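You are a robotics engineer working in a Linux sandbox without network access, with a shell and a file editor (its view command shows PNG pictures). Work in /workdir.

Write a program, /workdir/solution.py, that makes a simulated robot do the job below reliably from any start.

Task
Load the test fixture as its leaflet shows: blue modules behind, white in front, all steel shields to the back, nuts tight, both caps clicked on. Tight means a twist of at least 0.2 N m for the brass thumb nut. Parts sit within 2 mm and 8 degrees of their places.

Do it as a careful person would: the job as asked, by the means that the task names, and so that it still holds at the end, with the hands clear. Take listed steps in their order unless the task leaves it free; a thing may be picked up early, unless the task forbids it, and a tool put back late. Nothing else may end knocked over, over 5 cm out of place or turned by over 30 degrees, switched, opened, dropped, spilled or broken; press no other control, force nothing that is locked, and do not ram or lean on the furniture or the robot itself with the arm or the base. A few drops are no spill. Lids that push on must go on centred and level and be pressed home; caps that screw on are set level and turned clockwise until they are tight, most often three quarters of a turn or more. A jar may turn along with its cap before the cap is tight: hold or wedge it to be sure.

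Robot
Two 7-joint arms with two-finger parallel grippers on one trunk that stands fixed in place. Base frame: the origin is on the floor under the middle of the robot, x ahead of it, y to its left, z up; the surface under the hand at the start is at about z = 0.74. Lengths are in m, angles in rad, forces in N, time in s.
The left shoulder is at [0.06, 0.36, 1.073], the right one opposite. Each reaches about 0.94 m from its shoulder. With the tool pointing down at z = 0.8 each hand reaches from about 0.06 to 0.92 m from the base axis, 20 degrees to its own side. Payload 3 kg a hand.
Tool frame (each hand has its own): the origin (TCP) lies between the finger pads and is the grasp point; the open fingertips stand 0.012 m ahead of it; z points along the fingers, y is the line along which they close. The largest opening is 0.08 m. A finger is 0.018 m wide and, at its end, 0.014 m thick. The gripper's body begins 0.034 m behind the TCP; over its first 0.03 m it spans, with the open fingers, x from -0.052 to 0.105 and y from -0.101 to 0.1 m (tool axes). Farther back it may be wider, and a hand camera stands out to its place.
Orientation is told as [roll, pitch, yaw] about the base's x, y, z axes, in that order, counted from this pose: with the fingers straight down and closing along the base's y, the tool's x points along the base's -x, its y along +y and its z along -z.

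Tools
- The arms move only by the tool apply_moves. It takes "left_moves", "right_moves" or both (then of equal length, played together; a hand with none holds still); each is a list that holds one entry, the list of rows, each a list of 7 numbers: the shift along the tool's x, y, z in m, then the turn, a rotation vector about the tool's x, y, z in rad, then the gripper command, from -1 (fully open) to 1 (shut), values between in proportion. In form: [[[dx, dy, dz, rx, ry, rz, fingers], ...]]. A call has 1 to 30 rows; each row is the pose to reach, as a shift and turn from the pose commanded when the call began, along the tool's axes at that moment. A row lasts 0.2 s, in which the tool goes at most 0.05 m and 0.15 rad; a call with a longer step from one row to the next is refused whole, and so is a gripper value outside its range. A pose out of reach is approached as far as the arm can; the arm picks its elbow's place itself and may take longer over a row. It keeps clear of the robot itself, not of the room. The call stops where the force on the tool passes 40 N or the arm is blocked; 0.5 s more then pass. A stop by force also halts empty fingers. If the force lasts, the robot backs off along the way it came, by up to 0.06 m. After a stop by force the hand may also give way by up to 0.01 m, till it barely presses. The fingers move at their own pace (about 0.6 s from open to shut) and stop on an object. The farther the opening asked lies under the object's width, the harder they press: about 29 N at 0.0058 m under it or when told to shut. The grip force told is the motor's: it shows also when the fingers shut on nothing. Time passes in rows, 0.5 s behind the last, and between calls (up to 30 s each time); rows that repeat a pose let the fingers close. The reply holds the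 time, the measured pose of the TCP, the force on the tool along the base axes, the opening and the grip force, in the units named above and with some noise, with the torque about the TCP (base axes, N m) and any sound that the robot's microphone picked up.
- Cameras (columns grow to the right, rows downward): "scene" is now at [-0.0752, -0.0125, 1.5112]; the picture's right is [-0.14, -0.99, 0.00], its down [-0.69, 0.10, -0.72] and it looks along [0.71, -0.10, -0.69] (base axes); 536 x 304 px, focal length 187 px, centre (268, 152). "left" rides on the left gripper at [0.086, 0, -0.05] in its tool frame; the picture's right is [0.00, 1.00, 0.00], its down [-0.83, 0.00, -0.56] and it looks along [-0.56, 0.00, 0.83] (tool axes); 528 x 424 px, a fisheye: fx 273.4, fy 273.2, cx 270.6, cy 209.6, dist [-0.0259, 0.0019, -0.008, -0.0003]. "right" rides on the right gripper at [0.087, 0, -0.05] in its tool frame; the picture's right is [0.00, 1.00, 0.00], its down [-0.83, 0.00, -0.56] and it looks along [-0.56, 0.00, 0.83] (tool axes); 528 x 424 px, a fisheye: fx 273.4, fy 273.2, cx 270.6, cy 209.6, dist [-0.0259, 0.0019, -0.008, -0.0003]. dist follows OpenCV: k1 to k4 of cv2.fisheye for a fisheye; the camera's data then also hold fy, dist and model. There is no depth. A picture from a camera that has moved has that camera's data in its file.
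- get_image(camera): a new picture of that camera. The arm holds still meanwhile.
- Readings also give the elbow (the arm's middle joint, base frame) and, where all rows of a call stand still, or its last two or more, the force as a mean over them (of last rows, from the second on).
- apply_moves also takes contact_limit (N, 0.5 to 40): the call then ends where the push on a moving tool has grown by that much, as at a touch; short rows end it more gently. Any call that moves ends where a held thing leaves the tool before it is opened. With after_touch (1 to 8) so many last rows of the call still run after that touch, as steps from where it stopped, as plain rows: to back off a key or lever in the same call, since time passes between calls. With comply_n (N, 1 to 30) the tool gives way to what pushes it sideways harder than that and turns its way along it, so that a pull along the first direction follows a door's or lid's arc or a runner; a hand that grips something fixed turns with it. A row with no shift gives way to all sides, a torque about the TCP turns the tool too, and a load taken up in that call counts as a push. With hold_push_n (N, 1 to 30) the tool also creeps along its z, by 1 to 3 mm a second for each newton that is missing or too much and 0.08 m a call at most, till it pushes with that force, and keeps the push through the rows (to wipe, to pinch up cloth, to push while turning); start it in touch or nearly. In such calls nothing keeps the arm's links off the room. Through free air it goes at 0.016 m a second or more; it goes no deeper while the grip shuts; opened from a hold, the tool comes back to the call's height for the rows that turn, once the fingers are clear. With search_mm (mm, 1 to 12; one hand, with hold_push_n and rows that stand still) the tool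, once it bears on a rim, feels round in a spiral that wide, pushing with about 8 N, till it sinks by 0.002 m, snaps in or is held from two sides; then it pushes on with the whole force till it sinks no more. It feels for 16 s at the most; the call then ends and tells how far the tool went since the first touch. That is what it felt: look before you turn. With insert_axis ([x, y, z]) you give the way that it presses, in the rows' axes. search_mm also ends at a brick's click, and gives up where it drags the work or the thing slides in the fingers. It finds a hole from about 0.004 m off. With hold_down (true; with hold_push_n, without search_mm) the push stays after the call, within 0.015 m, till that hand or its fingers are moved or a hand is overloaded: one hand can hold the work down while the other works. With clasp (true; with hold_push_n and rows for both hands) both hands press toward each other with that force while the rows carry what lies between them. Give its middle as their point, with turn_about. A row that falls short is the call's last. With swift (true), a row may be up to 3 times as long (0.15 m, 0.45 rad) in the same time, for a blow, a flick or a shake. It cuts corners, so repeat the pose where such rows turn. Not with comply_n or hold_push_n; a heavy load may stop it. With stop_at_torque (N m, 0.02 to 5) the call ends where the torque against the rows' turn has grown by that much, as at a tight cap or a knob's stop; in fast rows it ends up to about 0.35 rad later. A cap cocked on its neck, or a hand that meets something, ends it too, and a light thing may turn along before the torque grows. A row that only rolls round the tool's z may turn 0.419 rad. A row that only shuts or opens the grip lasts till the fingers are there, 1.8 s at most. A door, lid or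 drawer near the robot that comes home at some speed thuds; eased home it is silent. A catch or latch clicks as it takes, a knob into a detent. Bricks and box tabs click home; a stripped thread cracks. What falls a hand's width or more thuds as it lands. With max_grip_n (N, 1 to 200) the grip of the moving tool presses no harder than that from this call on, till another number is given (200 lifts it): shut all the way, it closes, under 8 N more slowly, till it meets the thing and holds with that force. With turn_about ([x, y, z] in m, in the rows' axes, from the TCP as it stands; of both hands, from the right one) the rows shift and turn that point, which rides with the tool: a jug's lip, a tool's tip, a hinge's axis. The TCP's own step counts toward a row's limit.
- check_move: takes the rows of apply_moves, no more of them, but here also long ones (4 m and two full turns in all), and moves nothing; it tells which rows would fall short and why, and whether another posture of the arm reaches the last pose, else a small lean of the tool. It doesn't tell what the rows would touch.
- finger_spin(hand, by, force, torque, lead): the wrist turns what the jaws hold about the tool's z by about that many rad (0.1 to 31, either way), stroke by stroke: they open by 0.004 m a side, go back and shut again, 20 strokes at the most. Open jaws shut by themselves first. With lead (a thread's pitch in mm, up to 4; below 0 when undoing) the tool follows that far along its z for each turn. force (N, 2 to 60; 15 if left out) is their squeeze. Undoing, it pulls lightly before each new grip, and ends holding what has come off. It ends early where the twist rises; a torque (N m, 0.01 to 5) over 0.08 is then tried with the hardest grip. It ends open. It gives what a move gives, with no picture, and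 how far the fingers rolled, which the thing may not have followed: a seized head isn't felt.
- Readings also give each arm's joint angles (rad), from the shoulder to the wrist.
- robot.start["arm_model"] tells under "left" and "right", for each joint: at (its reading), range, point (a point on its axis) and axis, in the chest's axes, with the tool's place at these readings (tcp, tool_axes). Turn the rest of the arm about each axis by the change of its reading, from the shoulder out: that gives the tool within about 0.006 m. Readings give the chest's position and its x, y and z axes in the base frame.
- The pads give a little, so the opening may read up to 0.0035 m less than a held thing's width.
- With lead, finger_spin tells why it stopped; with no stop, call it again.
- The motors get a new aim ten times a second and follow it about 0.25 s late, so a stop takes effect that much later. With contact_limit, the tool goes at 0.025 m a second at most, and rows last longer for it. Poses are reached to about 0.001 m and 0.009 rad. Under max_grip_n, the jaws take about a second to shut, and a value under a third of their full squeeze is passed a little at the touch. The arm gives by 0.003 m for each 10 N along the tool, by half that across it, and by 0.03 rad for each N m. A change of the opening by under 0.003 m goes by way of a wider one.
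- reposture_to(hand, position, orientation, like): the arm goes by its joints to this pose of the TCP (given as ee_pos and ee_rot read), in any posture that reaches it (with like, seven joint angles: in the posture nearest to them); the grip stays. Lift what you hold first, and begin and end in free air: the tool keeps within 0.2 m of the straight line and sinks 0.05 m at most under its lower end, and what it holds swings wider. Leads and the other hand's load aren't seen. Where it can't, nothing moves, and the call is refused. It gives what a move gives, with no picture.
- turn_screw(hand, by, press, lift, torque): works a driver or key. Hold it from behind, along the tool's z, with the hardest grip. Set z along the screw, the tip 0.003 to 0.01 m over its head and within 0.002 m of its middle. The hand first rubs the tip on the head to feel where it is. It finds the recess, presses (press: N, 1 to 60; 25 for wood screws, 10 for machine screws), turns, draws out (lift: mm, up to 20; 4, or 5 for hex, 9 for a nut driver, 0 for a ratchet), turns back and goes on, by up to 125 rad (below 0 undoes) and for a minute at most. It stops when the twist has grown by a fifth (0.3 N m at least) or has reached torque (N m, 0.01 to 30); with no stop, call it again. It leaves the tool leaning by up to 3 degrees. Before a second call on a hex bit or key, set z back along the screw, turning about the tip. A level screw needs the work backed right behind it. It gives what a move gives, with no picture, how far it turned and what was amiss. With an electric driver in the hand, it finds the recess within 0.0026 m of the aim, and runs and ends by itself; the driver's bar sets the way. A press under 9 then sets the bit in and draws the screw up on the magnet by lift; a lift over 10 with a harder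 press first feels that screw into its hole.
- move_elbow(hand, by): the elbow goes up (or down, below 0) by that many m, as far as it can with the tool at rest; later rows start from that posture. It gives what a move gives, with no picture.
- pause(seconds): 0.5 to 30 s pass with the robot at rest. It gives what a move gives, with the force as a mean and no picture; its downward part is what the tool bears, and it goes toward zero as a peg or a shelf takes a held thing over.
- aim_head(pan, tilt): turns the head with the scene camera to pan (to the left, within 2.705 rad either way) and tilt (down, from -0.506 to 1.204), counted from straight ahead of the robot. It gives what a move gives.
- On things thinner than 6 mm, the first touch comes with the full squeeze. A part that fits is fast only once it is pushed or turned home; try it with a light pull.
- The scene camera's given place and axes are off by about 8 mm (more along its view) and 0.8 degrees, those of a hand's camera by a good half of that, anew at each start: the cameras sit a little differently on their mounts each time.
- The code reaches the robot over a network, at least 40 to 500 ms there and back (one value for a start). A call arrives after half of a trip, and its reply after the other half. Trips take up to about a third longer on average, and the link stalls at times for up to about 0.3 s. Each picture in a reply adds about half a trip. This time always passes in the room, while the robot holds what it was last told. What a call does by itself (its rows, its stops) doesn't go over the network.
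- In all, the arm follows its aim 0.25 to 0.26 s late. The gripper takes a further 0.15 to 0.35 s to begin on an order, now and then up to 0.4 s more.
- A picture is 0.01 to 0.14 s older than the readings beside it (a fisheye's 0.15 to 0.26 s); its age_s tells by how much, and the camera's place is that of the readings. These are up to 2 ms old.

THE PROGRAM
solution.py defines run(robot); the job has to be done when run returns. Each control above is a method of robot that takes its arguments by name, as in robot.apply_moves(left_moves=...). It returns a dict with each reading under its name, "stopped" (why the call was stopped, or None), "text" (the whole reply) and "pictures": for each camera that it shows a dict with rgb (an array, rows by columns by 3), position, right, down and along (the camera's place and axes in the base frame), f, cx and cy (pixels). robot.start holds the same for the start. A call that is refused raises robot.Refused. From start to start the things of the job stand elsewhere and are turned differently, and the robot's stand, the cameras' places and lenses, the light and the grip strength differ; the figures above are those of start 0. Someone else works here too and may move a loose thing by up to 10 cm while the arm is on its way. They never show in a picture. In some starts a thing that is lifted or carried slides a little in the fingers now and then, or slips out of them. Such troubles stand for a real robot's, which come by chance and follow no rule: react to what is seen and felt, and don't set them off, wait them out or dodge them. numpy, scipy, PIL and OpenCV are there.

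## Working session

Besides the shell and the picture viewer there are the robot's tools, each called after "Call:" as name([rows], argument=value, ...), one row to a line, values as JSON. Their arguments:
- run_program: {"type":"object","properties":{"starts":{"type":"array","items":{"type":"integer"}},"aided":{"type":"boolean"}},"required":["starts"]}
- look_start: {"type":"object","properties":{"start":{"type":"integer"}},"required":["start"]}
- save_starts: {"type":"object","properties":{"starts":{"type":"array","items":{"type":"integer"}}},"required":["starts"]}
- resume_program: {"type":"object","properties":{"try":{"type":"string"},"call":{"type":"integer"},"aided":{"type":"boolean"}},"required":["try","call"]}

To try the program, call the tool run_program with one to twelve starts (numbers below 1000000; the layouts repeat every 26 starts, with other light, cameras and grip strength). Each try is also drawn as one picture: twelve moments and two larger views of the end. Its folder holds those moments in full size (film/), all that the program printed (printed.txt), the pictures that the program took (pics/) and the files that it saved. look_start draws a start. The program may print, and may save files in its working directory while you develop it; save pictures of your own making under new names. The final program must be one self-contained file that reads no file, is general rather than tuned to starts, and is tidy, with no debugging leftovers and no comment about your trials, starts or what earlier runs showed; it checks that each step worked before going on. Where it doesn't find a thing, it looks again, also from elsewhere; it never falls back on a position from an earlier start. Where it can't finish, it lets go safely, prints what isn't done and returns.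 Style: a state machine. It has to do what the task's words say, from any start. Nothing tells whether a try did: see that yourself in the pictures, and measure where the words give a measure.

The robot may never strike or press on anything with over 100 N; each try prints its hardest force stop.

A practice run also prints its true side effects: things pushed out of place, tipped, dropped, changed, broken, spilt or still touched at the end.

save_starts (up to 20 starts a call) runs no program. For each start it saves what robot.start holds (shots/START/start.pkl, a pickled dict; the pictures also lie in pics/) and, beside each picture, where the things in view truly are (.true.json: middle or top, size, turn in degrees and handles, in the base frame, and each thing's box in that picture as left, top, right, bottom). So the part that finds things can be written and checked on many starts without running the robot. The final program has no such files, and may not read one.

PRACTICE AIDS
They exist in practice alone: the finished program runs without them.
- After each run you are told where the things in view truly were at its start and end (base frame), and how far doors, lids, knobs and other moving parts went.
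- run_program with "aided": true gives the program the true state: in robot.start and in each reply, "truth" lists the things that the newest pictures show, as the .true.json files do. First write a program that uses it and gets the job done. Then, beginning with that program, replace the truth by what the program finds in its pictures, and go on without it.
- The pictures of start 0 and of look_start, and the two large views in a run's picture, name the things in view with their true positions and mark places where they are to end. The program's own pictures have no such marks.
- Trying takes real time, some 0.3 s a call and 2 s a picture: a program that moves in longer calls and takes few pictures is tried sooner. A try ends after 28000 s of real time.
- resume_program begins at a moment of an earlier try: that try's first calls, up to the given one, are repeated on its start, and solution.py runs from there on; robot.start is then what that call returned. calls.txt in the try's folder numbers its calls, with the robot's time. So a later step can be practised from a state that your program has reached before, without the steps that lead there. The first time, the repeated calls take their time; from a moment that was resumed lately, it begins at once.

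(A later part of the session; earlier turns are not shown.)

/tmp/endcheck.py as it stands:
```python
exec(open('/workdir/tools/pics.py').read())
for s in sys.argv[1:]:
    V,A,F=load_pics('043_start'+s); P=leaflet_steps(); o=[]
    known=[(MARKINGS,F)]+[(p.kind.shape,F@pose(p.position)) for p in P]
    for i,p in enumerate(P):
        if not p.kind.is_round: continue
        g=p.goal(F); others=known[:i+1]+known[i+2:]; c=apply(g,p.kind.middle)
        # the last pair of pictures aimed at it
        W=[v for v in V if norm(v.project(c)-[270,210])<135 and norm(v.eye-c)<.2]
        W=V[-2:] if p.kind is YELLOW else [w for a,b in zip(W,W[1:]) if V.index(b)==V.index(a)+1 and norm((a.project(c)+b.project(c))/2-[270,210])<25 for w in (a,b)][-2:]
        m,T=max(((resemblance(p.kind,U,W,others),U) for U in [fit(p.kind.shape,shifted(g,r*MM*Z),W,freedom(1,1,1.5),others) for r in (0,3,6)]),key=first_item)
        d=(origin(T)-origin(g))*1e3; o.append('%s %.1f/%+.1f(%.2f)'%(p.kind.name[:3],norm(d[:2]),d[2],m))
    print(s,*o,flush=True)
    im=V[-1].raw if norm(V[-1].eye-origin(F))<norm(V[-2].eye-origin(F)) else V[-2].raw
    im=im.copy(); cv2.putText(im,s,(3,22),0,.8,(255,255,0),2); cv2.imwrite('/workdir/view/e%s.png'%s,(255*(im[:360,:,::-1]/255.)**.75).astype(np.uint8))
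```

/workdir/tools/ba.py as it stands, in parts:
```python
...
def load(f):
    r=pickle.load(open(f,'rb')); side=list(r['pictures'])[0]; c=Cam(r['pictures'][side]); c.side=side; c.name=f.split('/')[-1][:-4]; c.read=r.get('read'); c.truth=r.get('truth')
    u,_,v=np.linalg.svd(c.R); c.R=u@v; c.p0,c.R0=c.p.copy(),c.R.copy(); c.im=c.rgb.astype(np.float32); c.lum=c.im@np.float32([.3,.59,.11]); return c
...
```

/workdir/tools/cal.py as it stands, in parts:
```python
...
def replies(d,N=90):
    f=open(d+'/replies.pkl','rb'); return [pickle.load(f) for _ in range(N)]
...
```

View /workdir/view/a.png

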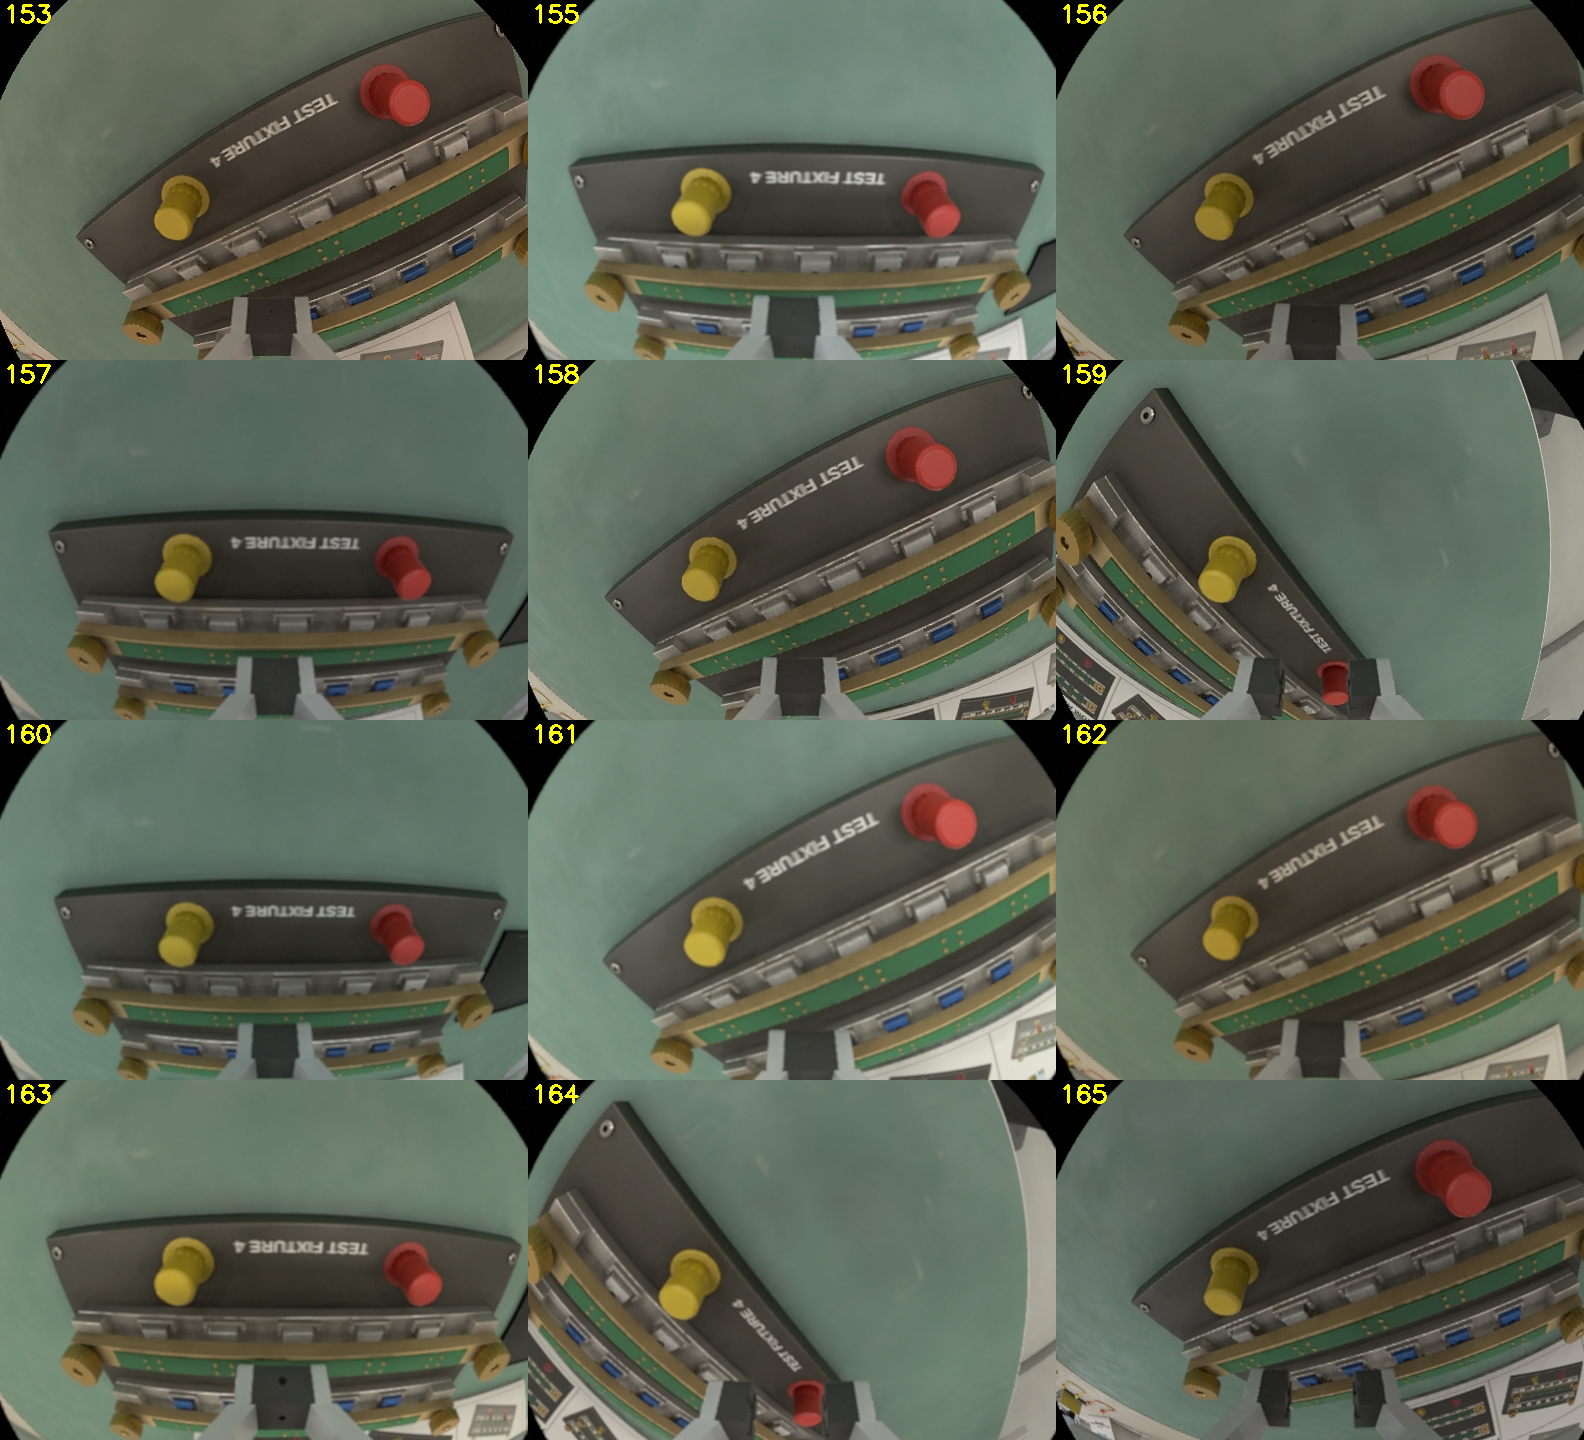

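```bash
cd /workdir; for s in 159 162 163; do echo == $s; awk 'NF>4' runs/043_start$s/calls.txt | sed -E 's/^[0-9]+ [0-9.]+ s //; s/[0-9]+(\.[0-9]+)?/#/g' | cut -c1-150 | sort | uniq -c | sort -rn | head -8; done; head -3 runs/043_start159/calls.txt | cut -c1-250; for s in 153 15{5..9} 16{0..5}; do cmp runs/043_start$s/solution.py solution.py; done; cat runs/043_*/printed.txt | grep -v -E "twist|loaded" | sed 's/.*: //' | sort | uniq -c; grep -l "slipped out" runs/043_*/printed.txt | wc -l; cat runs/043_*/printed.txt | grep -o "0\.[0-9]* N m" | sort | sed -n '1p;$p'
```

```text
== 159
== 162
== 163
1 2.6 s reposture_to
2 4.4 s reposture_to
3 8.7 s apply_moves
      8 the fingers met something on the way down
      2 the part does not go in
      4 the part has slid in the fingers
      1 the part is not where it was
      6 the part seems to have been moved
     10 the part slipped out of the fingers
6
0.28 N m
0.56 N m
```

```bash
cd /workdir; timeout 500 python3 - <<'EOF'
import pickle,glob,re,collections
C=collections.Counter()
for d in sorted(glob.glob('runs/03[68]_*')+glob.glob('runs/041_*')):
    try: f=open(d+'/replies.pkl','rb')
    except OSError: continue
    i=-1
    while True:
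        try: n,k,r=pickle.load(f); i+=1
        except Exception: break
        s=r.get('stopped') or ''
        if 'force on' in s and 'contact_limit' not in k: print(d[5:],i,[x for x in k],s[:150])
    C['runs']+=1
print(C)
EOF
```

```text
036_start127 766 ['left_moves', 'stop_at_torque', 'swift'] stopped in row 2 (left hand): the force on the tool passed its limit at 40 N (the readings are from after the stop); the commanded pose is now the mea
036_start127 774 ['left_moves', 'stop_at_torque', 'swift'] stopped in row 4 (left hand): the force on the tool passed its limit at 40 N (the readings are from after the stop); the commanded pose is now the mea
036_start127 778 ['left_moves', 'stop_at_torque', 'swift'] stopped in row 3 (left hand): the force on the tool passed its limit at 40 N (the readings are from after the stop); the commanded pose is now the mea
036_start127 782 ['left_moves', 'stop_at_torque', 'swift'] stopped in row 2 (left hand): the force on the tool passed its limit at 40 N (the readings are from after the stop); the commanded pose is now the mea
036_start127 790 ['left_moves', 'stop_at_torque', 'swift'] stopped in row 2 (left hand): the force on the tool passed its limit at 40 N (the readings are from after the stop); the commanded pose is now the mea
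038_start133 140 ['right_moves'] stopped in row 1 (right hand): the force on the tool passed its limit at 40 N (the readings are from after the stop); the commanded pose is now the me
038_start133 385 ['left_moves'] stopped in row 1 (left hand): the force on the tool passed its limit at 40 N (the readings are from after the stop); the commanded pose is now the mea
Counter({'runs': 26})
```

Call:
run_program(starts=[166,167,168,170,171,173,174,175,176,177,178,180])

```text
start 166: the program ran to its end; ended at 2615 s after 1180 calls; force stops 0; side effects: none; picture: runs/044_start166/film.png
truly, at the start (base frame, m): nest bar middle [0.936, -0.371, 0.749], turned -107.0 degrees; contact bar middle [0.728, -0.395, 0.746], turned -85.0 degrees; blue sensor module middle [0.844, 0.306, 0.748], turned -98.0 degrees; blue sensor module middle [0.839, 0.266, 0.748], turned -98.0 degrees; blue sensor module middle [0.833, 0.225, 0.748], turned -98.0 degrees; blue sensor module middle [0.828, 0.184, 0.748], turned -98.0 degrees; blue sensor module middle [0.822, 0.144, 0.748], turned -98.0 degrees; nest bar middle [0.819, -0.388, 0.749], turned -91.0 degrees; contact bar middle [0.626, -0.378, 0.746], turned -75.0 degrees; white sensor module middle [0.793, 0.313, 0.748], turned 82.0 degrees; white sensor module middle [0.787, 0.273, 0.748], turned 82.0 degrees; white sensor module middle [0.782, 0.232, 0.748], turned 82.0 degrees; white sensor module middle [0.776, 0.191, 0.748], turned 82.0 degrees; white sensor module middle [0.771, 0.151, 0.748], turned 82.0 degrees; brass thumb nut middle [0.688, 0.319, 0.747], turned -96.0 degrees; brass thumb nut middle [0.644, 0.142, 0.747], turned -84.0 degrees
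truly, at the end (base frame, m): nest bar middle [0.778, -0.05, 0.763], turned -90.0 degrees; contact bar middle [0.849, -0.051, 0.777], turned -90.0 degrees; blue sensor module middle [0.849, 0.025, 0.766], turned -91.0 degrees; blue sensor module middle [0.849, -0.012, 0.766], turned -90.0 degrees; blue sensor module middle [0.849, -0.051, 0.766], turned -91.0 degrees; blue sensor module middle [0.849, -0.088, 0.766], turned -90.0 degrees; blue sensor module middle [0.848, -0.127, 0.766], turned -91.0 degrees; nest bar middle [0.849, -0.051, 0.763], turned -90.0 degrees; contact bar middle [0.776, -0.05, 0.777], turned -90.0 degrees; white sensor module middle [0.778, 0.027, 0.766], turned -90.0 degrees; white sensor module middle [0.778, -0.011, 0.766], turned -90.0 degrees; white sensor module middle [0.778, -0.049, 0.766], turned -90.0 degrees; white sensor module middle [0.778, -0.087, 0.766], turned -90.0 degrees; white sensor module middle [0.778, -0.125, 0.766], turned -90.0 degrees; brass thumb nut middle [0.777, 0.071, 0.789], turned -150.0 degrees; brass thumb nut middle [0.777, -0.173, 0.789], turned -136.0 degrees
no. 2 blue module: the part seems to have been moved
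back right thumb nut: bears a twist of 0.43 N m
back left thumb nut: bears a twist of 0.42 N m
front right thumb nut: bears a twist of 0.41 N m
front left thumb nut: bears a twist of 0.45 N m
The fixture is loaded; every part was seen within 1.2 mm of its place.

start 167: the program ran to its end; ended at 4241 s after 1827 calls; force stops 0; side effects: none; picture: runs/044_start167/film.png
truly, at the start (base frame, m): nest bar middle [0.881, -0.394, 0.749], turned -95.0 degrees; contact bar middle [0.639, -0.366, 0.746], turned -90.0 degrees; blue sensor module middle [0.833, 0.344, 0.748], turned -76.0 degrees; blue sensor module middle [0.843, 0.304, 0.748], turned -76.0 degrees; blue sensor module middle [0.852, 0.264, 0.748], turned -76.0 degrees; blue sensor module middle [0.862, 0.224, 0.748], turned -76.0 degrees; blue sensor module middle [0.872, 0.184, 0.748], turned -76.0 degrees; nest bar middle [0.798, -0.355, 0.749], turned -96.0 degrees; contact bar middle [0.678, -0.296, 0.746], turned -89.0 degrees; white sensor module middle [0.783, 0.332, 0.748], turned 104.0 degrees; white sensor module middle [0.792, 0.292, 0.748], turned 104.0 degrees; white sensor module middle [0.802, 0.252, 0.748], turned 104.0 degrees; white sensor module middle [0.811, 0.212, 0.748], turned 104.0 degrees; white sensor module middle [0.821, 0.172, 0.748], turned 104.0 degrees; brass thumb nut middle [0.626, 0.307, 0.747], turned -103.0 degrees; brass thumb nut middle [0.709, 0.276, 0.747], turned -96.0 degrees
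truly, at the end (base frame, m): nest bar middle [0.777, -0.051, 0.763], turned -90.0 degrees; contact bar middle [0.777, -0.051, 0.777], turned -90.0 degrees; blue sensor module middle [0.849, 0.025, 0.766], turned -89.0 degrees; blue sensor module middle [0.849, -0.013, 0.766], turned -90.0 degrees; blue sensor module middle [0.849, -0.051, 0.766], turned -90.0 degrees; blue sensor module middle [0.85, -0.089, 0.766], turned -90.0 degrees; blue sensor module middle [0.849, -0.127, 0.766], turned -89.0 degrees; nest bar middle [0.849, -0.051, 0.763], turned -90.0 degrees; contact bar middle [0.849, -0.05, 0.777], turned 90.0 degrees; white sensor module middle [0.777, 0.025, 0.766], turned -90.0 degrees; white sensor module middle [0.777, -0.012, 0.766], turned -90.0 degrees; white sensor module middle [0.777, -0.051, 0.766], turned -90.0 degrees; white sensor module middle [0.777, -0.088, 0.766], turned -90.0 degrees; white sensor module middle [0.777, -0.127, 0.766], turned -90.0 degrees; brass thumb nut middle [0.777, 0.071, 0.789], turned -160.0 degrees; brass thumb nut middle [0.777, -0.173, 0.789], turned -142.0 degrees
no. 1 white module: the part slipped out of the fingers
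front contact bar: the part slipped out of the fingers
back right thumb nut: bears a twist of 0.23 N m
back left thumb nut: bears a twist of 0.24 N m
front right thumb nut: bears a twist of 0.24 N m
front left thumb nut: bears a twist of 0.24 N m
right yellow cap: the part slipped out of the fingers
The fixture is loaded; every part was seen within 1.2 mm of its place.

start 168: the program ran to its end; ended at 2771 s after 1136 calls; force stops 0; side effects: none; picture: runs/044_start168/film.png
truly, at the start (base frame, m): nest bar middle [0.906, -0.388, 0.749], turned -77.0 degrees; contact bar middle [0.739, -0.363, 0.746], turned -93.0 degrees; blue sensor module middle [0.864, 0.306, 0.748], turned -103.0 degrees; blue sensor module middle [0.855, 0.266, 0.748], turned -103.0 degrees; blue sensor module middle [0.846, 0.226, 0.748], turned -103.0 degrees; blue sensor module middle [0.837, 0.186, 0.748], turned -103.0 degrees; blue sensor module middle [0.828, 0.146, 0.748], turned -103.0 degrees; nest bar middle [0.806, -0.374, 0.749], turned -95.0 degrees; contact bar middle [0.646, -0.308, 0.746], turned -114.0 degrees; white sensor module middle [0.814, 0.318, 0.748], turned 77.0 degrees; white sensor module middle [0.805, 0.278, 0.748], turned 77.0 degrees; white sensor module middle [0.795, 0.238, 0.748], turned 77.0 degrees; white sensor module middle [0.786, 0.198, 0.748], turned 77.0 degrees; white sensor module middle [0.777, 0.158, 0.748], turned 77.0 degrees; brass thumb nut middle [0.589, 0.316, 0.747], turned -126.0 degrees; brass thumb nut middle [0.623, 0.155, 0.747], turned -115.0 degrees
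truly, at the end (base frame, m): nest bar middle [0.85, -0.05, 0.763], turned 90.0 degrees; contact bar middle [0.776, -0.051, 0.777], turned -90.0 degrees; blue sensor module middle [0.85, 0.027, 0.766], turned -90.0 degrees; blue sensor module middle [0.85, -0.011, 0.766], turned -90.0 degrees; blue sensor module middle [0.85, -0.049, 0.766], turned -90.0 degrees; blue sensor module middle [0.849, -0.088, 0.766], turned -90.0 degrees; blue sensor module middle [0.85, -0.125, 0.766], turned -90.0 degrees; nest bar middle [0.778, -0.05, 0.763], turned -90.0 degrees; contact bar middle [0.849, -0.05, 0.777], turned -90.0 degrees; white sensor module middle [0.777, 0.027, 0.766], turned -90.0 degrees; white sensor module middle [0.777, -0.011, 0.766], turned -90.0 degrees; white sensor module middle [0.778, -0.05, 0.766], turned -89.0 degrees; white sensor module middle [0.777, -0.087, 0.766], turned -90.0 degrees; white sensor module middle [0.778, -0.126, 0.766], turned -90.0 degrees; brass thumb nut middle [0.777, 0.071, 0.789], turned 177.0 degrees; brass thumb nut middle [0.849, 0.071, 0.789], turned -125.0 degrees
back nest bar: the part seems to have been moved
back right thumb nut: bears a twist of 0.43 N m
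back left thumb nut: bears a twist of 0.50 N m
front right thumb nut: bears a twist of 0.39 N m
front left thumb nut: bears a twist of 0.49 N m
The fixture is loaded; every part was seen within 1.8 mm of its place.

start 170: the program ran to its end; ended at 3027 s after 1224 calls; force stops 0; side effects: none; picture: runs/044_start170/film.png
truly, at the start (base frame, m): nest bar middle [0.924, -0.393, 0.749], turned -73.0 degrees; contact bar middle [0.737, -0.359, 0.746], turned -86.0 degrees; blue sensor module middle [0.826, 0.35, 0.748], turned -81.0 degrees; blue sensor module middle [0.833, 0.309, 0.748], turned -81.0 degrees; blue sensor module middle [0.839, 0.269, 0.748], turned -81.0 degrees; blue sensor module middle [0.846, 0.228, 0.748], turned -81.0 degrees; blue sensor module middle [0.852, 0.188, 0.748], turned -81.0 degrees; nest bar middle [0.813, -0.385, 0.749], turned -95.0 degrees; contact bar middle [0.624, -0.363, 0.746], turned -75.0 degrees; white sensor module middle [0.775, 0.342, 0.748], turned 99.0 degrees; white sensor module middle [0.781, 0.301, 0.748], turned 99.0 degrees; white sensor module middle [0.788, 0.261, 0.748], turned 99.0 degrees; white sensor module middle [0.794, 0.22, 0.748], turned 99.0 degrees; white sensor module middle [0.801, 0.18, 0.748], turned 99.0 degrees; brass thumb nut middle [0.652, 0.209, 0.747], turned -112.0 degrees; brass thumb nut middle [0.663, 0.3, 0.747], turned -104.0 degrees
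truly, at the end (base frame, m): nest bar middle [0.848, -0.05, 0.763], turned 90.0 degrees; contact bar middle [0.85, -0.051, 0.777], turned -90.0 degrees; blue sensor module middle [0.848, 0.027, 0.766], turned -90.0 degrees; blue sensor module middle [0.848, -0.011, 0.766], turned -90.0 degrees; blue sensor module middle [0.848, -0.049, 0.766], turned -90.0 degrees; blue sensor module middle [0.848, -0.087, 0.766], turned -90.0 degrees; blue sensor module middle [0.848, -0.126, 0.766], turned -90.0 degrees; nest bar middle [0.776, -0.051, 0.763], turned -90.0 degrees; contact bar middle [0.777, -0.05, 0.777], turned -90.0 degrees; white sensor module middle [0.776, 0.024, 0.766], turned -90.0 degrees; white sensor module middle [0.776, -0.014, 0.766], turned -90.0 degrees; white sensor module middle [0.776, -0.051, 0.766], turned -90.0 degrees; white sensor module middle [0.776, -0.089, 0.766], turned -90.0 degrees; white sensor module middle [0.777, -0.127, 0.766], turned -90.0 degrees; brass thumb nut middle [0.777, -0.172, 0.789], turned -154.0 degrees; brass thumb nut middle [0.849, 0.072, 0.789], turned -79.0 degrees
back nest bar: the part seems to have been moved
back right thumb nut: bears a twist of 0.28 N m
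back left thumb nut: bears a twist of 0.29 N m
front right thumb nut: bears a twist of 0.31 N m
front left thumb nut: bears a twist of 0.26 N m
The fixture is loaded; every part was seen within 1.4 mm of its place.

start 171: the program ran to its end; ended at 2767 s after 1320 calls; force stops 0; side effects: none; picture: runs/044_start171/film.png
truly, at the start (base frame, m): nest bar middle [0.917, -0.367, 0.749], turned -107.0 degrees; contact bar middle [0.621, -0.332, 0.746], turned -78.0 degrees; blue sensor module middle [0.851, 0.325, 0.748], turned -100.0 degrees; blue sensor module middle [0.844, 0.285, 0.748], turned -100.0 degrees; blue sensor module middle [0.837, 0.244, 0.748], turned -100.0 degrees; blue sensor module middle [0.83, 0.204, 0.748], turned -100.0 degrees; blue sensor module middle [0.823, 0.164, 0.748], turned -100.0 degrees; nest bar middle [0.803, -0.389, 0.749], turned -86.0 degrees; contact bar middle [0.715, -0.345, 0.746], turned -99.0 degrees; white sensor module middle [0.799, 0.334, 0.748], turned 80.0 degrees; white sensor module middle [0.792, 0.294, 0.748], turned 80.0 degrees; white sensor module middle [0.786, 0.253, 0.748], turned 80.0 degrees; white sensor module middle [0.779, 0.213, 0.748], turned 80.0 degrees; white sensor module middle [0.772, 0.172, 0.748], turned 80.0 degrees; brass thumb nut middle [0.651, 0.26, 0.747], turned -87.0 degrees; brass thumb nut middle [0.639, 0.192, 0.747], turned -83.0 degrees
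truly, at the end (base frame, m): nest bar middle [0.777, -0.05, 0.763], turned -90.0 degrees; contact bar middle [0.777, -0.05, 0.777], turned -90.0 degrees; blue sensor module middle [0.849, 0.027, 0.766], turned -90.0 degrees; blue sensor module middle [0.85, -0.011, 0.766], turned -90.0 degrees; blue sensor module middle [0.85, -0.049, 0.766], turned -90.0 degrees; blue sensor module middle [0.85, -0.087, 0.766], turned -90.0 degrees; blue sensor module middle [0.85, -0.125, 0.766], turned -90.0 degrees; nest bar middle [0.85, -0.05, 0.763], turned -90.0 degrees; contact bar middle [0.85, -0.05, 0.777], turned -90.0 degrees; white sensor module middle [0.776, 0.027, 0.766], turned -90.0 degrees; white sensor module middle [0.776, -0.011, 0.766], turned -90.0 degrees; white sensor module middle [0.777, -0.05, 0.766], turned -90.0 degrees; white sensor module middle [0.777, -0.087, 0.766], turned -90.0 degrees; white sensor module middle [0.777, -0.125, 0.766], turned -90.0 degrees; brass thumb nut middle [0.777, 0.072, 0.789], turned -126.0 degrees; brass thumb nut middle [0.777, -0.172, 0.789], turned -123.0 degrees
front nest bar: the part seems to have been moved
back right thumb nut: the part has slid in the fingers
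back right thumb nut: bears a twist of 0.37 N m
back left thumb nut: bears a twist of 0.29 N m
front right thumb nut: bears a twist of 0.28 N m
front left thumb nut: bears a twist of 0.23 N m
The fixture is loaded; every part was seen within 1.8 mm of its place.

start 173: the program ran to its end; ended at 2890 s after 1346 calls; force stops 0; side effects: none; picture: runs/044_start173/film.png
truly, at the start (base frame, m): nest bar middle [0.897, -0.41, 0.749], turned -89.0 degrees; contact bar middle [0.748, -0.348, 0.746], turned -94.0 degrees; blue sensor module middle [0.829, 0.305, 0.748], turned -82.0 degrees; blue sensor module middle [0.835, 0.265, 0.748], turned -82.0 degrees; blue sensor module middle [0.84, 0.224, 0.748], turned -82.0 degrees; blue sensor module middle [0.846, 0.183, 0.748], turned -82.0 degrees; blue sensor module middle [0.851, 0.143, 0.748], turned -82.0 degrees; nest bar middle [0.828, -0.384, 0.749], turned -87.0 degrees; contact bar middle [0.669, -0.359, 0.746], turned -97.0 degrees; white sensor module middle [0.778, 0.298, 0.748], turned 98.0 degrees; white sensor module middle [0.783, 0.258, 0.748], turned 98.0 degrees; white sensor module middle [0.789, 0.217, 0.748], turned 98.0 degrees; white sensor module middle [0.794, 0.176, 0.748], turned 98.0 degrees; white sensor module middle [0.8, 0.136, 0.748], turned 98.0 degrees; brass thumb nut middle [0.608, 0.251, 0.747], turned -118.0 degrees; brass thumb nut middle [0.7, 0.278, 0.747], turned -117.0 degrees
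truly, at the end (base frame, m): nest bar middle [0.777, -0.05, 0.763], turned -90.0 degrees; contact bar middle [0.849, -0.05, 0.777], turned -90.0 degrees; blue sensor module middle [0.848, 0.026, 0.766], turned -90.0 degrees; blue sensor module middle [0.848, -0.012, 0.766], turned -90.0 degrees; blue sensor module middle [0.848, -0.05, 0.766], turned -90.0 degrees; blue sensor module middle [0.848, -0.088, 0.766], turned -90.0 degrees; blue sensor module middle [0.848, -0.126, 0.766], turned -90.0 degrees; nest bar middle [0.848, -0.05, 0.763], turned -90.0 degrees; contact bar middle [0.777, -0.051, 0.777], turned -90.0 degrees; white sensor module middle [0.776, 0.026, 0.766], turned -90.0 degrees; white sensor module middle [0.777, -0.012, 0.766], turned -89.0 degrees; white sensor module middle [0.777, -0.05, 0.766], turned -90.0 degrees; white sensor module middle [0.777, -0.088, 0.766], turned -90.0 degrees; white sensor module middle [0.777, -0.125, 0.766], turned -89.0 degrees; brass thumb nut middle [0.777, -0.173, 0.789], turned -163.0 degrees; brass thumb nut middle [0.777, 0.071, 0.789], turned 170.0 degrees
no. 1 blue module: the part has slid in the fingers
front contact bar: the part slipped out of the fingers
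back right thumb nut: bears a twist of 0.27 N m
back left thumb nut: bears a twist of 0.28 N m
front right thumb nut: bears a twist of 0.27 N m
front left thumb nut: the part slipped out of the fingers
front left thumb nut: the part is not where it was
front left thumb nut: bears a twist of 0.27 N m
left red cap: the part slipped out of the fingers
The fixture is loaded; every part was seen within 1.3 mm of its place.

start 174: the program ran to its end; ended at 2472 s after 1166 calls; force stops 1, the hardest at 40 N; side effects: none; picture: runs/044_start174/film.png
truly, at the start (base frame, m): nest bar middle [0.927, -0.4, 0.749], turned -85.0 degrees; contact bar middle [0.739, -0.335, 0.746], turned -89.0 degrees; blue sensor module middle [0.846, 0.328, 0.748], turned -98.0 degrees; blue sensor module middle [0.84, 0.287, 0.748], turned -98.0 degrees; blue sensor module middle [0.835, 0.247, 0.748], turned -98.0 degrees; blue sensor module middle [0.829, 0.206, 0.748], turned -98.0 degrees; blue sensor module middle [0.824, 0.166, 0.748], turned -98.0 degrees; nest bar middle [0.819, -0.391, 0.749], turned -88.0 degrees; contact bar middle [0.658, -0.4, 0.746], turned -84.0 degrees; white sensor module middle [0.794, 0.335, 0.748], turned 82.0 degrees; white sensor module middle [0.789, 0.294, 0.748], turned 82.0 degrees; white sensor module middle [0.783, 0.254, 0.748], turned 82.0 degrees; white sensor module middle [0.778, 0.213, 0.748], turned 82.0 degrees; white sensor module middle [0.772, 0.173, 0.748], turned 82.0 degrees; brass thumb nut middle [0.614, 0.323, 0.747], turned -92.0 degrees; brass thumb nut middle [0.632, 0.142, 0.747], turned -63.0 degrees
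truly, at the end (base frame, m): nest bar middle [0.777, -0.05, 0.763], turned 90.0 degrees; contact bar middle [0.849, -0.051, 0.777], turned -90.0 degrees; blue sensor module middle [0.85, 0.026, 0.766], turned -90.0 degrees; blue sensor module middle [0.85, -0.012, 0.766], turned -90.0 degrees; blue sensor module middle [0.849, -0.05, 0.766], turned -90.0 degrees; blue sensor module middle [0.849, -0.088, 0.766], turned -90.0 degrees; blue sensor module middle [0.848, -0.126, 0.766], turned -90.0 degrees; nest bar middle [0.849, -0.051, 0.763], turned -90.0 degrees; contact bar middle [0.777, -0.05, 0.777], turned -90.0 degrees; white sensor module middle [0.777, 0.026, 0.766], turned -90.0 degrees; white sensor module middle [0.777, -0.013, 0.766], turned -90.0 degrees; white sensor module middle [0.777, -0.051, 0.766], turned -90.0 degrees; white sensor module middle [0.777, -0.088, 0.766], turned -90.0 degrees; white sensor module middle [0.777, -0.127, 0.766], turned -90.0 degrees; brass thumb nut middle [0.777, 0.071, 0.789], turned -150.0 degrees; brass thumb nut middle [0.849, 0.071, 0.789], turned -70.0 degrees
back right thumb nut: bears a twist of 0.42 N m
back left thumb nut: bears a twist of 0.50 N m
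front right thumb nut: bears a twist of 0.39 N m
front left thumb nut: bears a twist of 0.43 N m
The fixture is loaded; every part was seen within 1.1 mm of its place.

start 175: the program ran to its end; ended at 2677 s after 1090 calls; force stops 0; side effects: none; picture: runs/044_start175/film.png
truly, at the start (base frame, m): nest bar middle [0.893, -0.372, 0.749], turned -91.0 degrees; contact bar middle [0.753, -0.338, 0.746], turned -90.0 degrees; blue sensor module middle [0.824, 0.315, 0.748], turned -77.0 degrees; blue sensor module middle [0.833, 0.275, 0.748], turned -77.0 degrees; blue sensor module middle [0.842, 0.235, 0.748], turned -77.0 degrees; blue sensor module middle [0.851, 0.195, 0.748], turned -77.0 degrees; blue sensor module middle [0.86, 0.155, 0.748], turned -77.0 degrees; nest bar middle [0.818, -0.404, 0.749], turned -98.0 degrees; contact bar middle [0.64, -0.38, 0.746], turned -86.0 degrees; white sensor module middle [0.773, 0.304, 0.748], turned 103.0 degrees; white sensor module middle [0.782, 0.264, 0.748], turned 103.0 degrees; white sensor module middle [0.791, 0.224, 0.748], turned 103.0 degrees; white sensor module middle [0.8, 0.184, 0.748], turned 103.0 degrees; white sensor module middle [0.809, 0.144, 0.748], turned 103.0 degrees; brass thumb nut middle [0.605, 0.319, 0.747], turned -122.0 degrees; brass thumb nut middle [0.687, 0.275, 0.747], turned -85.0 degrees
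truly, at the end (base frame, m): nest bar middle [0.848, -0.05, 0.763], turned -90.0 degrees; contact bar middle [0.85, -0.05, 0.777], turned -90.0 degrees; blue sensor module middle [0.848, 0.026, 0.766], turned -90.0 degrees; blue sensor module middle [0.848, -0.012, 0.766], turned -90.0 degrees; blue sensor module middle [0.848, -0.05, 0.766], turned -90.0 degrees; blue sensor module middle [0.848, -0.088, 0.766], turned -90.0 degrees; blue sensor module middle [0.848, -0.126, 0.766], turned -89.0 degrees; nest bar middle [0.777, -0.05, 0.763], turned -90.0 degrees; contact bar middle [0.778, -0.051, 0.777], turned -90.0 degrees; white sensor module middle [0.777, 0.025, 0.766], turned -90.0 degrees; white sensor module middle [0.777, -0.013, 0.766], turned -90.0 degrees; white sensor module middle [0.778, -0.051, 0.766], turned -90.0 degrees; white sensor module middle [0.778, -0.089, 0.766], turned -90.0 degrees; white sensor module middle [0.778, -0.126, 0.766], turned -90.0 degrees; brass thumb nut middle [0.777, -0.172, 0.789], turned -120.0 degrees; brass thumb nut middle [0.849, 0.072, 0.789], turned -117.0 degrees
back right thumb nut: bears a twist of 0.45 N m
back left thumb nut: bears a twist of 0.47 N m
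front right thumb nut: bears a twist of 0.35 N m
front left thumb nut: bears a twist of 0.43 N m
The fixture is loaded; every part was seen within 2.0 mm of its place.

start 176: the program ran to its end; ended at 3196 s after 1383 calls; force stops 0; side effects: none; picture: runs/044_start176/film.png
truly, at the start (base frame, m): nest bar middle [0.876, -0.385, 0.749], turned -88.0 degrees; contact bar middle [0.736, -0.355, 0.746], turned -86.0 degrees; blue sensor module middle [0.823, 0.351, 0.748], turned -86.0 degrees; blue sensor module middle [0.826, 0.311, 0.748], turned -86.0 degrees; blue sensor module middle [0.829, 0.27, 0.748], turned -86.0 degrees; blue sensor module middle [0.832, 0.229, 0.748], turned -86.0 degrees; blue sensor module middle [0.835, 0.188, 0.748], turned -86.0 degrees; nest bar middle [0.787, -0.396, 0.749], turned -91.0 degrees; contact bar middle [0.645, -0.28, 0.746], turned -88.0 degrees; white sensor module middle [0.772, 0.348, 0.748], turned 94.0 degrees; white sensor module middle [0.775, 0.307, 0.748], turned 94.0 degrees; white sensor module middle [0.777, 0.266, 0.748], turned 94.0 degrees; white sensor module middle [0.78, 0.225, 0.748], turned 94.0 degrees; white sensor module middle [0.783, 0.184, 0.748], turned 94.0 degrees; brass thumb nut middle [0.639, 0.282, 0.747], turned -117.0 degrees; brass thumb nut middle [0.607, 0.178, 0.747], turned -81.0 degrees
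truly, at the end (base frame, m): nest bar middle [0.778, -0.051, 0.763], turned -90.0 degrees; contact bar middle [0.777, -0.051, 0.777], turned -90.0 degrees; blue sensor module middle [0.848, 0.024, 0.766], turned -90.0 degrees; blue sensor module middle [0.848, -0.014, 0.766], turned -90.0 degrees; blue sensor module middle [0.848, -0.052, 0.766], turned -90.0 degrees; blue sensor module middle [0.848, -0.09, 0.766], turned -90.0 degrees; blue sensor module middle [0.848, -0.128, 0.766], turned -90.0 degrees; nest bar middle [0.848, -0.051, 0.763], turned -90.0 degrees; contact bar middle [0.85, -0.05, 0.777], turned -90.0 degrees; white sensor module middle [0.778, 0.024, 0.766], turned -90.0 degrees; white sensor module middle [0.778, -0.014, 0.766], turned -90.0 degrees; white sensor module middle [0.778, -0.052, 0.766], turned -90.0 degrees; white sensor module middle [0.778, -0.09, 0.766], turned -90.0 degrees; white sensor module middle [0.777, -0.127, 0.766], turned -90.0 degrees; brass thumb nut middle [0.777, -0.173, 0.789], turned -157.0 degrees; brass thumb nut middle [0.849, -0.173, 0.789], turned -143.0 degrees
no. 1 blue module: the part has slid in the fingers
no. 1 white module: the part does not go in
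no. 4 white module: the part slipped out of the fingers
no. 4 white module: the part seems to have been moved
back right thumb nut: bears a twist of 0.42 N m
back left thumb nut: bears a twist of 0.41 N m
front right thumb nut: the part slipped out of the fingers
front right thumb nut: bears a twist of 0.42 N m
front left thumb nut: bears a twist of 0.33 N m
The fixture is loaded; every part was seen within 1.5 mm of its place.

start 177: the program ran to its end; ended at 2633 s after 1233 calls; force stops 0; side effects: none; picture: runs/044_start177/film.png
truly, at the start (base frame, m): nest bar middle [0.891, -0.372, 0.749], turned -90.0 degrees; contact bar middle [0.727, -0.37, 0.746], turned -89.0 degrees; blue sensor module middle [0.832, 0.379, 0.748], turned -86.0 degrees; blue sensor module middle [0.835, 0.339, 0.748], turned -86.0 degrees; blue sensor module middle [0.838, 0.298, 0.748], turned -86.0 degrees; blue sensor module middle [0.841, 0.257, 0.748], turned -86.0 degrees; blue sensor module middle [0.844, 0.216, 0.748], turned -86.0 degrees; nest bar middle [0.814, -0.344, 0.749], turned -85.0 degrees; contact bar middle [0.578, -0.324, 0.746], turned -88.0 degrees; white sensor module middle [0.78, 0.376, 0.748], turned 94.0 degrees; white sensor module middle [0.783, 0.335, 0.748], turned 94.0 degrees; white sensor module middle [0.786, 0.294, 0.748], turned 94.0 degrees; white sensor module middle [0.789, 0.253, 0.748], turned 94.0 degrees; white sensor module middle [0.792, 0.212, 0.748], turned 94.0 degrees; brass thumb nut middle [0.66, 0.302, 0.747], turned -102.0 degrees; brass thumb nut middle [0.659, 0.213, 0.747], turned -82.0 degrees
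truly, at the end (base frame, m): nest bar middle [0.778, -0.05, 0.763], turned -90.0 degrees; contact bar middle [0.777, -0.05, 0.777], turned -90.0 degrees; blue sensor module middle [0.848, 0.025, 0.766], turned -90.0 degrees; blue sensor module middle [0.848, -0.013, 0.766], turned -90.0 degrees; blue sensor module middle [0.848, -0.051, 0.766], turned -90.0 degrees; blue sensor module middle [0.848, -0.089, 0.766], turned -90.0 degrees; blue sensor module middle [0.848, -0.127, 0.766], turned -90.0 degrees; nest bar middle [0.848, -0.051, 0.763], turned -90.0 degrees; contact bar middle [0.848, -0.051, 0.777], turned -90.0 degrees; white sensor module middle [0.778, 0.027, 0.766], turned -90.0 degrees; white sensor module middle [0.778, -0.012, 0.766], turned -90.0 degrees; white sensor module middle [0.777, -0.05, 0.766], turned -90.0 degrees; white sensor module middle [0.778, -0.088, 0.766], turned -90.0 degrees; white sensor module middle [0.778, -0.126, 0.766], turned -90.0 degrees; brass thumb nut middle [0.777, 0.071, 0.789], turned -157.0 degrees; brass thumb nut middle [0.777, -0.173, 0.789], turned -126.0 degrees
no. 5 white module: the part does not go in
back right thumb nut: bears a twist of 0.39 N m
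back left thumb nut: bears a twist of 0.38 N m
front right thumb nut: bears a twist of 0.45 N m
front left thumb nut: bears a twist of 0.29 N m
The fixture is loaded; every part was seen within 1.2 mm of its place.

start 178: the program ran to its end; ended at 2741 s after 1234 calls; force stops 0; side effects: none; picture: runs/044_start178/film.png
truly, at the start (base frame, m): nest bar middle [0.93, -0.381, 0.749], turned -73.0 degrees; contact bar middle [0.634, -0.34, 0.746], turned -93.0 degrees; blue sensor module middle [0.836, 0.322, 0.748], turned -92.0 degrees; blue sensor module middle [0.835, 0.281, 0.748], turned -92.0 degrees; blue sensor module middle [0.833, 0.24, 0.748], turned -92.0 degrees; blue sensor module middle [0.832, 0.199, 0.748], turned -92.0 degrees; blue sensor module middle [0.83, 0.158, 0.748], turned -92.0 degrees; nest bar middle [0.816, -0.365, 0.749], turned -90.0 degrees; contact bar middle [0.714, -0.364, 0.746], turned -108.0 degrees; white sensor module middle [0.784, 0.324, 0.748], turned 88.0 degrees; white sensor module middle [0.783, 0.283, 0.748], turned 88.0 degrees; white sensor module middle [0.781, 0.242, 0.748], turned 88.0 degrees; white sensor module middle [0.78, 0.201, 0.748], turned 88.0 degrees; white sensor module middle [0.778, 0.16, 0.748], turned 88.0 degrees; brass thumb nut middle [0.601, 0.283, 0.747], turned -89.0 degrees; brass thumb nut middle [0.702, 0.254, 0.747], turned -125.0 degrees
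truly, at the end (base frame, m): nest bar middle [0.778, -0.051, 0.763], turned 90.0 degrees; contact bar middle [0.85, -0.051, 0.777], turned -90.0 degrees; blue sensor module middle [0.848, 0.025, 0.766], turned -90.0 degrees; blue sensor module middle [0.848, -0.013, 0.766], turned -90.0 degrees; blue sensor module middle [0.848, -0.051, 0.766], turned -90.0 degrees; blue sensor module middle [0.848, -0.089, 0.766], turned -90.0 degrees; blue sensor module middle [0.848, -0.127, 0.766], turned -90.0 degrees; nest bar middle [0.848, -0.051, 0.763], turned -90.0 degrees; contact bar middle [0.778, -0.051, 0.777], turned -90.0 degrees; white sensor module middle [0.778, 0.025, 0.766], turned -90.0 degrees; white sensor module middle [0.778, -0.013, 0.766], turned -90.0 degrees; white sensor module middle [0.778, -0.05, 0.766], turned -90.0 degrees; white sensor module middle [0.778, -0.089, 0.766], turned -91.0 degrees; white sensor module middle [0.777, -0.127, 0.766], turned -90.0 degrees; brass thumb nut middle [0.777, -0.172, 0.789], turned 180.0 degrees; brass thumb nut middle [0.849, 0.072, 0.789], turned -65.0 degrees
back right thumb nut: bears a twist of 0.39 N m
back left thumb nut: bears a twist of 0.40 N m
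front right thumb nut: bears a twist of 0.26 N m
front left thumb nut: bears a twist of 0.31 N m
The fixture is loaded; every part was seen within 1.4 mm of its place.

start 180: the program ran to its end; ended at 2884 s after 1256 calls; force stops 0; side effects: none; picture: runs/044_start180/film.png
truly, at the start (base frame, m): nest bar middle [0.909, -0.403, 0.749], turned -77.0 degrees; contact bar middle [0.735, -0.362, 0.746], turned -99.0 degrees; blue sensor module middle [0.825, 0.344, 0.748], turned -83.0 degrees; blue sensor module middle [0.83, 0.304, 0.748], turned -83.0 degrees; blue sensor module middle [0.835, 0.263, 0.748], turned -83.0 degrees; blue sensor module middle [0.84, 0.222, 0.748], turned -83.0 degrees; blue sensor module middle [0.846, 0.182, 0.748], turned -83.0 degrees; nest bar middle [0.816, -0.401, 0.749], turned -86.0 degrees; contact bar middle [0.651, -0.359, 0.746], turned -80.0 degrees; white sensor module middle [0.773, 0.338, 0.748], turned 97.0 degrees; white sensor module middle [0.779, 0.297, 0.748], turned 97.0 degrees; white sensor module middle [0.784, 0.257, 0.748], turned 97.0 degrees; white sensor module middle [0.789, 0.216, 0.748], turned 97.0 degrees; white sensor module middle [0.794, 0.175, 0.748], turned 97.0 degrees; brass thumb nut middle [0.598, 0.329, 0.747], turned -73.0 degrees; brass thumb nut middle [0.604, 0.276, 0.747], turned -91.0 degrees
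truly, at the end (base frame, m): nest bar middle [0.778, -0.051, 0.763], turned 90.0 degrees; contact bar middle [0.849, -0.05, 0.777], turned -90.0 degrees; blue sensor module middle [0.848, 0.025, 0.766], turned -90.0 degrees; blue sensor module middle [0.848, -0.014, 0.766], turned -90.0 degrees; blue sensor module middle [0.848, -0.051, 0.766], turned -90.0 degrees; blue sensor module middle [0.848, -0.089, 0.766], turned -90.0 degrees; blue sensor module middle [0.848, -0.128, 0.766], turned -90.0 degrees; nest bar middle [0.848, -0.051, 0.763], turned -90.0 degrees; contact bar middle [0.777, -0.05, 0.777], turned -90.0 degrees; white sensor module middle [0.777, 0.025, 0.766], turned -90.0 degrees; white sensor module middle [0.777, -0.013, 0.766], turned -90.0 degrees; white sensor module middle [0.778, -0.052, 0.766], turned -90.0 degrees; white sensor module middle [0.778, -0.089, 0.766], turned -90.0 degrees; white sensor module middle [0.778, -0.128, 0.766], turned -90.0 degrees; brass thumb nut middle [0.777, 0.071, 0.789], turned -132.0 degrees; brass thumb nut middle [0.777, -0.173, 0.789], turned -136.0 degrees
front nest bar: the part slipped out of the fingers
front nest bar: the part slipped out of the fingers
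no. 5 blue module: the part has slid in the fingers
no. 3 white module: the part slipped out of the fingers
back right thumb nut: the part has slid in the fingers
back right thumb nut: the part slipped out of the fingers
back right thumb nut: bears a twist of 0.51 N m
back left thumb nut: bears a twist of 0.48 N m
front right thumb nut: bears a twist of 0.40 N m
front left thumb nut: bears a twist of 0.50 N m
The fixture is loaded; every part was seen within 1.7 mm of its place.
```

```bash
cd /workdir; sed -i 's/043_start/044_start/' /tmp/endcheck.py; for s in 166 167 168 170 171 173 174 175 176 177 178 180; do timeout 90 python3 /tmp/endcheck.py $s; cmp runs/044_start$s/solution.py solution.py; done; python3 -c "
import cv2,numpy as np
I=[cv2.imread('/workdir/view/e%d.png'%a) for a in (166,167,168,170,171,173,174,175,176,177,178,180)]
cv2.imwrite('/workdir/view/a.png',np.vstack([np.hstack(I[i:i+3]) for i in range(0,12,3)]))"; cat runs/04[34]_*/printed.txt | grep -v -E "twist|loaded" | sed 's/.*: //' | sort | uniq -c; grep -l "slipped out" runs/04[34]_*/printed.txt | wc -l; cat runs/04[34]_*/printed.txt | grep -o "0\.[0-9]* N m" | sort | sed -n '1p;$p'; md5sum solution.py
```

```text
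166 thu 0.3/-0.3(0.81) thu 0.4/-0.3(0.88) thu 0.1/-0.3(0.89) thu 0.3/-0.1(0.91) red 0.4/+0.1(0.77) yel 0.2/-0.6(0.84)
167 thu 0.1/-0.5(0.92) thu 0.6/-0.5(0.92) thu 0.2/-0.3(0.92) thu 0.6/-0.2(0.93) red 0.4/-0.9(0.79) yel 0.2/-1.0(0.87)
168 thu 0.2/-0.2(0.88) thu 0.8/+0.3(0.84) thu 0.4/-0.6(0.96) thu 0.9/+0.6(0.86) red 0.7/+0.0(0.77) yel 0.3/-0.8(0.87)
170 thu 0.1/-0.4(0.92) thu 1.0/-0.1(0.86) thu 0.3/-0.5(0.87) thu 0.7/+0.1(0.87) red 0.1/-0.8(0.76) yel 0.3/-1.2(0.86)
171 thu 0.2/-0.3(0.84) thu 0.7/-0.1(0.85) thu 0.3/-0.1(0.91) thu 0.6/-0.1(0.93) red 0.1/-0.9(0.75) yel 0.5/+0.0(0.79)
173 thu 0.3/-0.3(0.87) thu 1.0/-0.3(0.87) thu 0.3/-0.5(0.88) thu 0.6/-0.2(0.91) red 0.8/+0.6(0.71) yel 0.2/-0.8(0.77)
174 thu 0.3/-0.4(0.86) thu 0.0/+0.0(0.00) thu 0.1/-0.2(0.93) thu 0.0/+0.0(0.00) red 0.1/-0.9(0.86) yel 0.2/-0.7(0.89)
175 thu 0.4/-0.1(0.81) thu 0.3/-0.3(0.85) thu 0.1/+0.0(0.90) thu 0.3/-0.2(0.91) red 0.1/-0.9(0.73) yel 0.5/+0.2(0.79)
176 thu 0.1/-0.1(0.90) thu 0.1/-0.4(0.94) thu 0.3/-0.3(0.94) thu 0.3/-0.1(0.92) red 0.3/-0.1(0.80) yel 0.3/-1.2(0.89)
177 thu 0.2/-0.7(0.88) thu 0.8/-0.7(0.89) thu 0.0/-0.3(0.95) thu 0.4/-0.5(0.90) red 0.3/-0.9(0.87) yel 0.3/-0.1(0.87)
178 thu 0.7/-0.3(0.83) thu 0.6/-0.1(0.87) thu 0.2/-0.2(0.92) thu 0.8/+0.3(0.89) red 0.4/+0.4(0.78) yel 0.1/-0.9(0.84)
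180 thu 0.2/-0.5(0.91) thu 0.6/-0.0(0.87) thu 0.3/-0.1(0.93) thu 0.2/+0.0(0.88) red 0.3/-0.9(0.85) yel 0.2/-1.2(0.86)
      8 the fingers met something on the way down
      4 the part does not go in
      9 the part has slid in the fingers
      2 the part is not where it was
     11 the part seems to have been moved
     22 the part slipped out of the fingers
10
0.23 N m
0.56 N m
2cc4331890232d4192f34b43aff06a6b  solution.py
```

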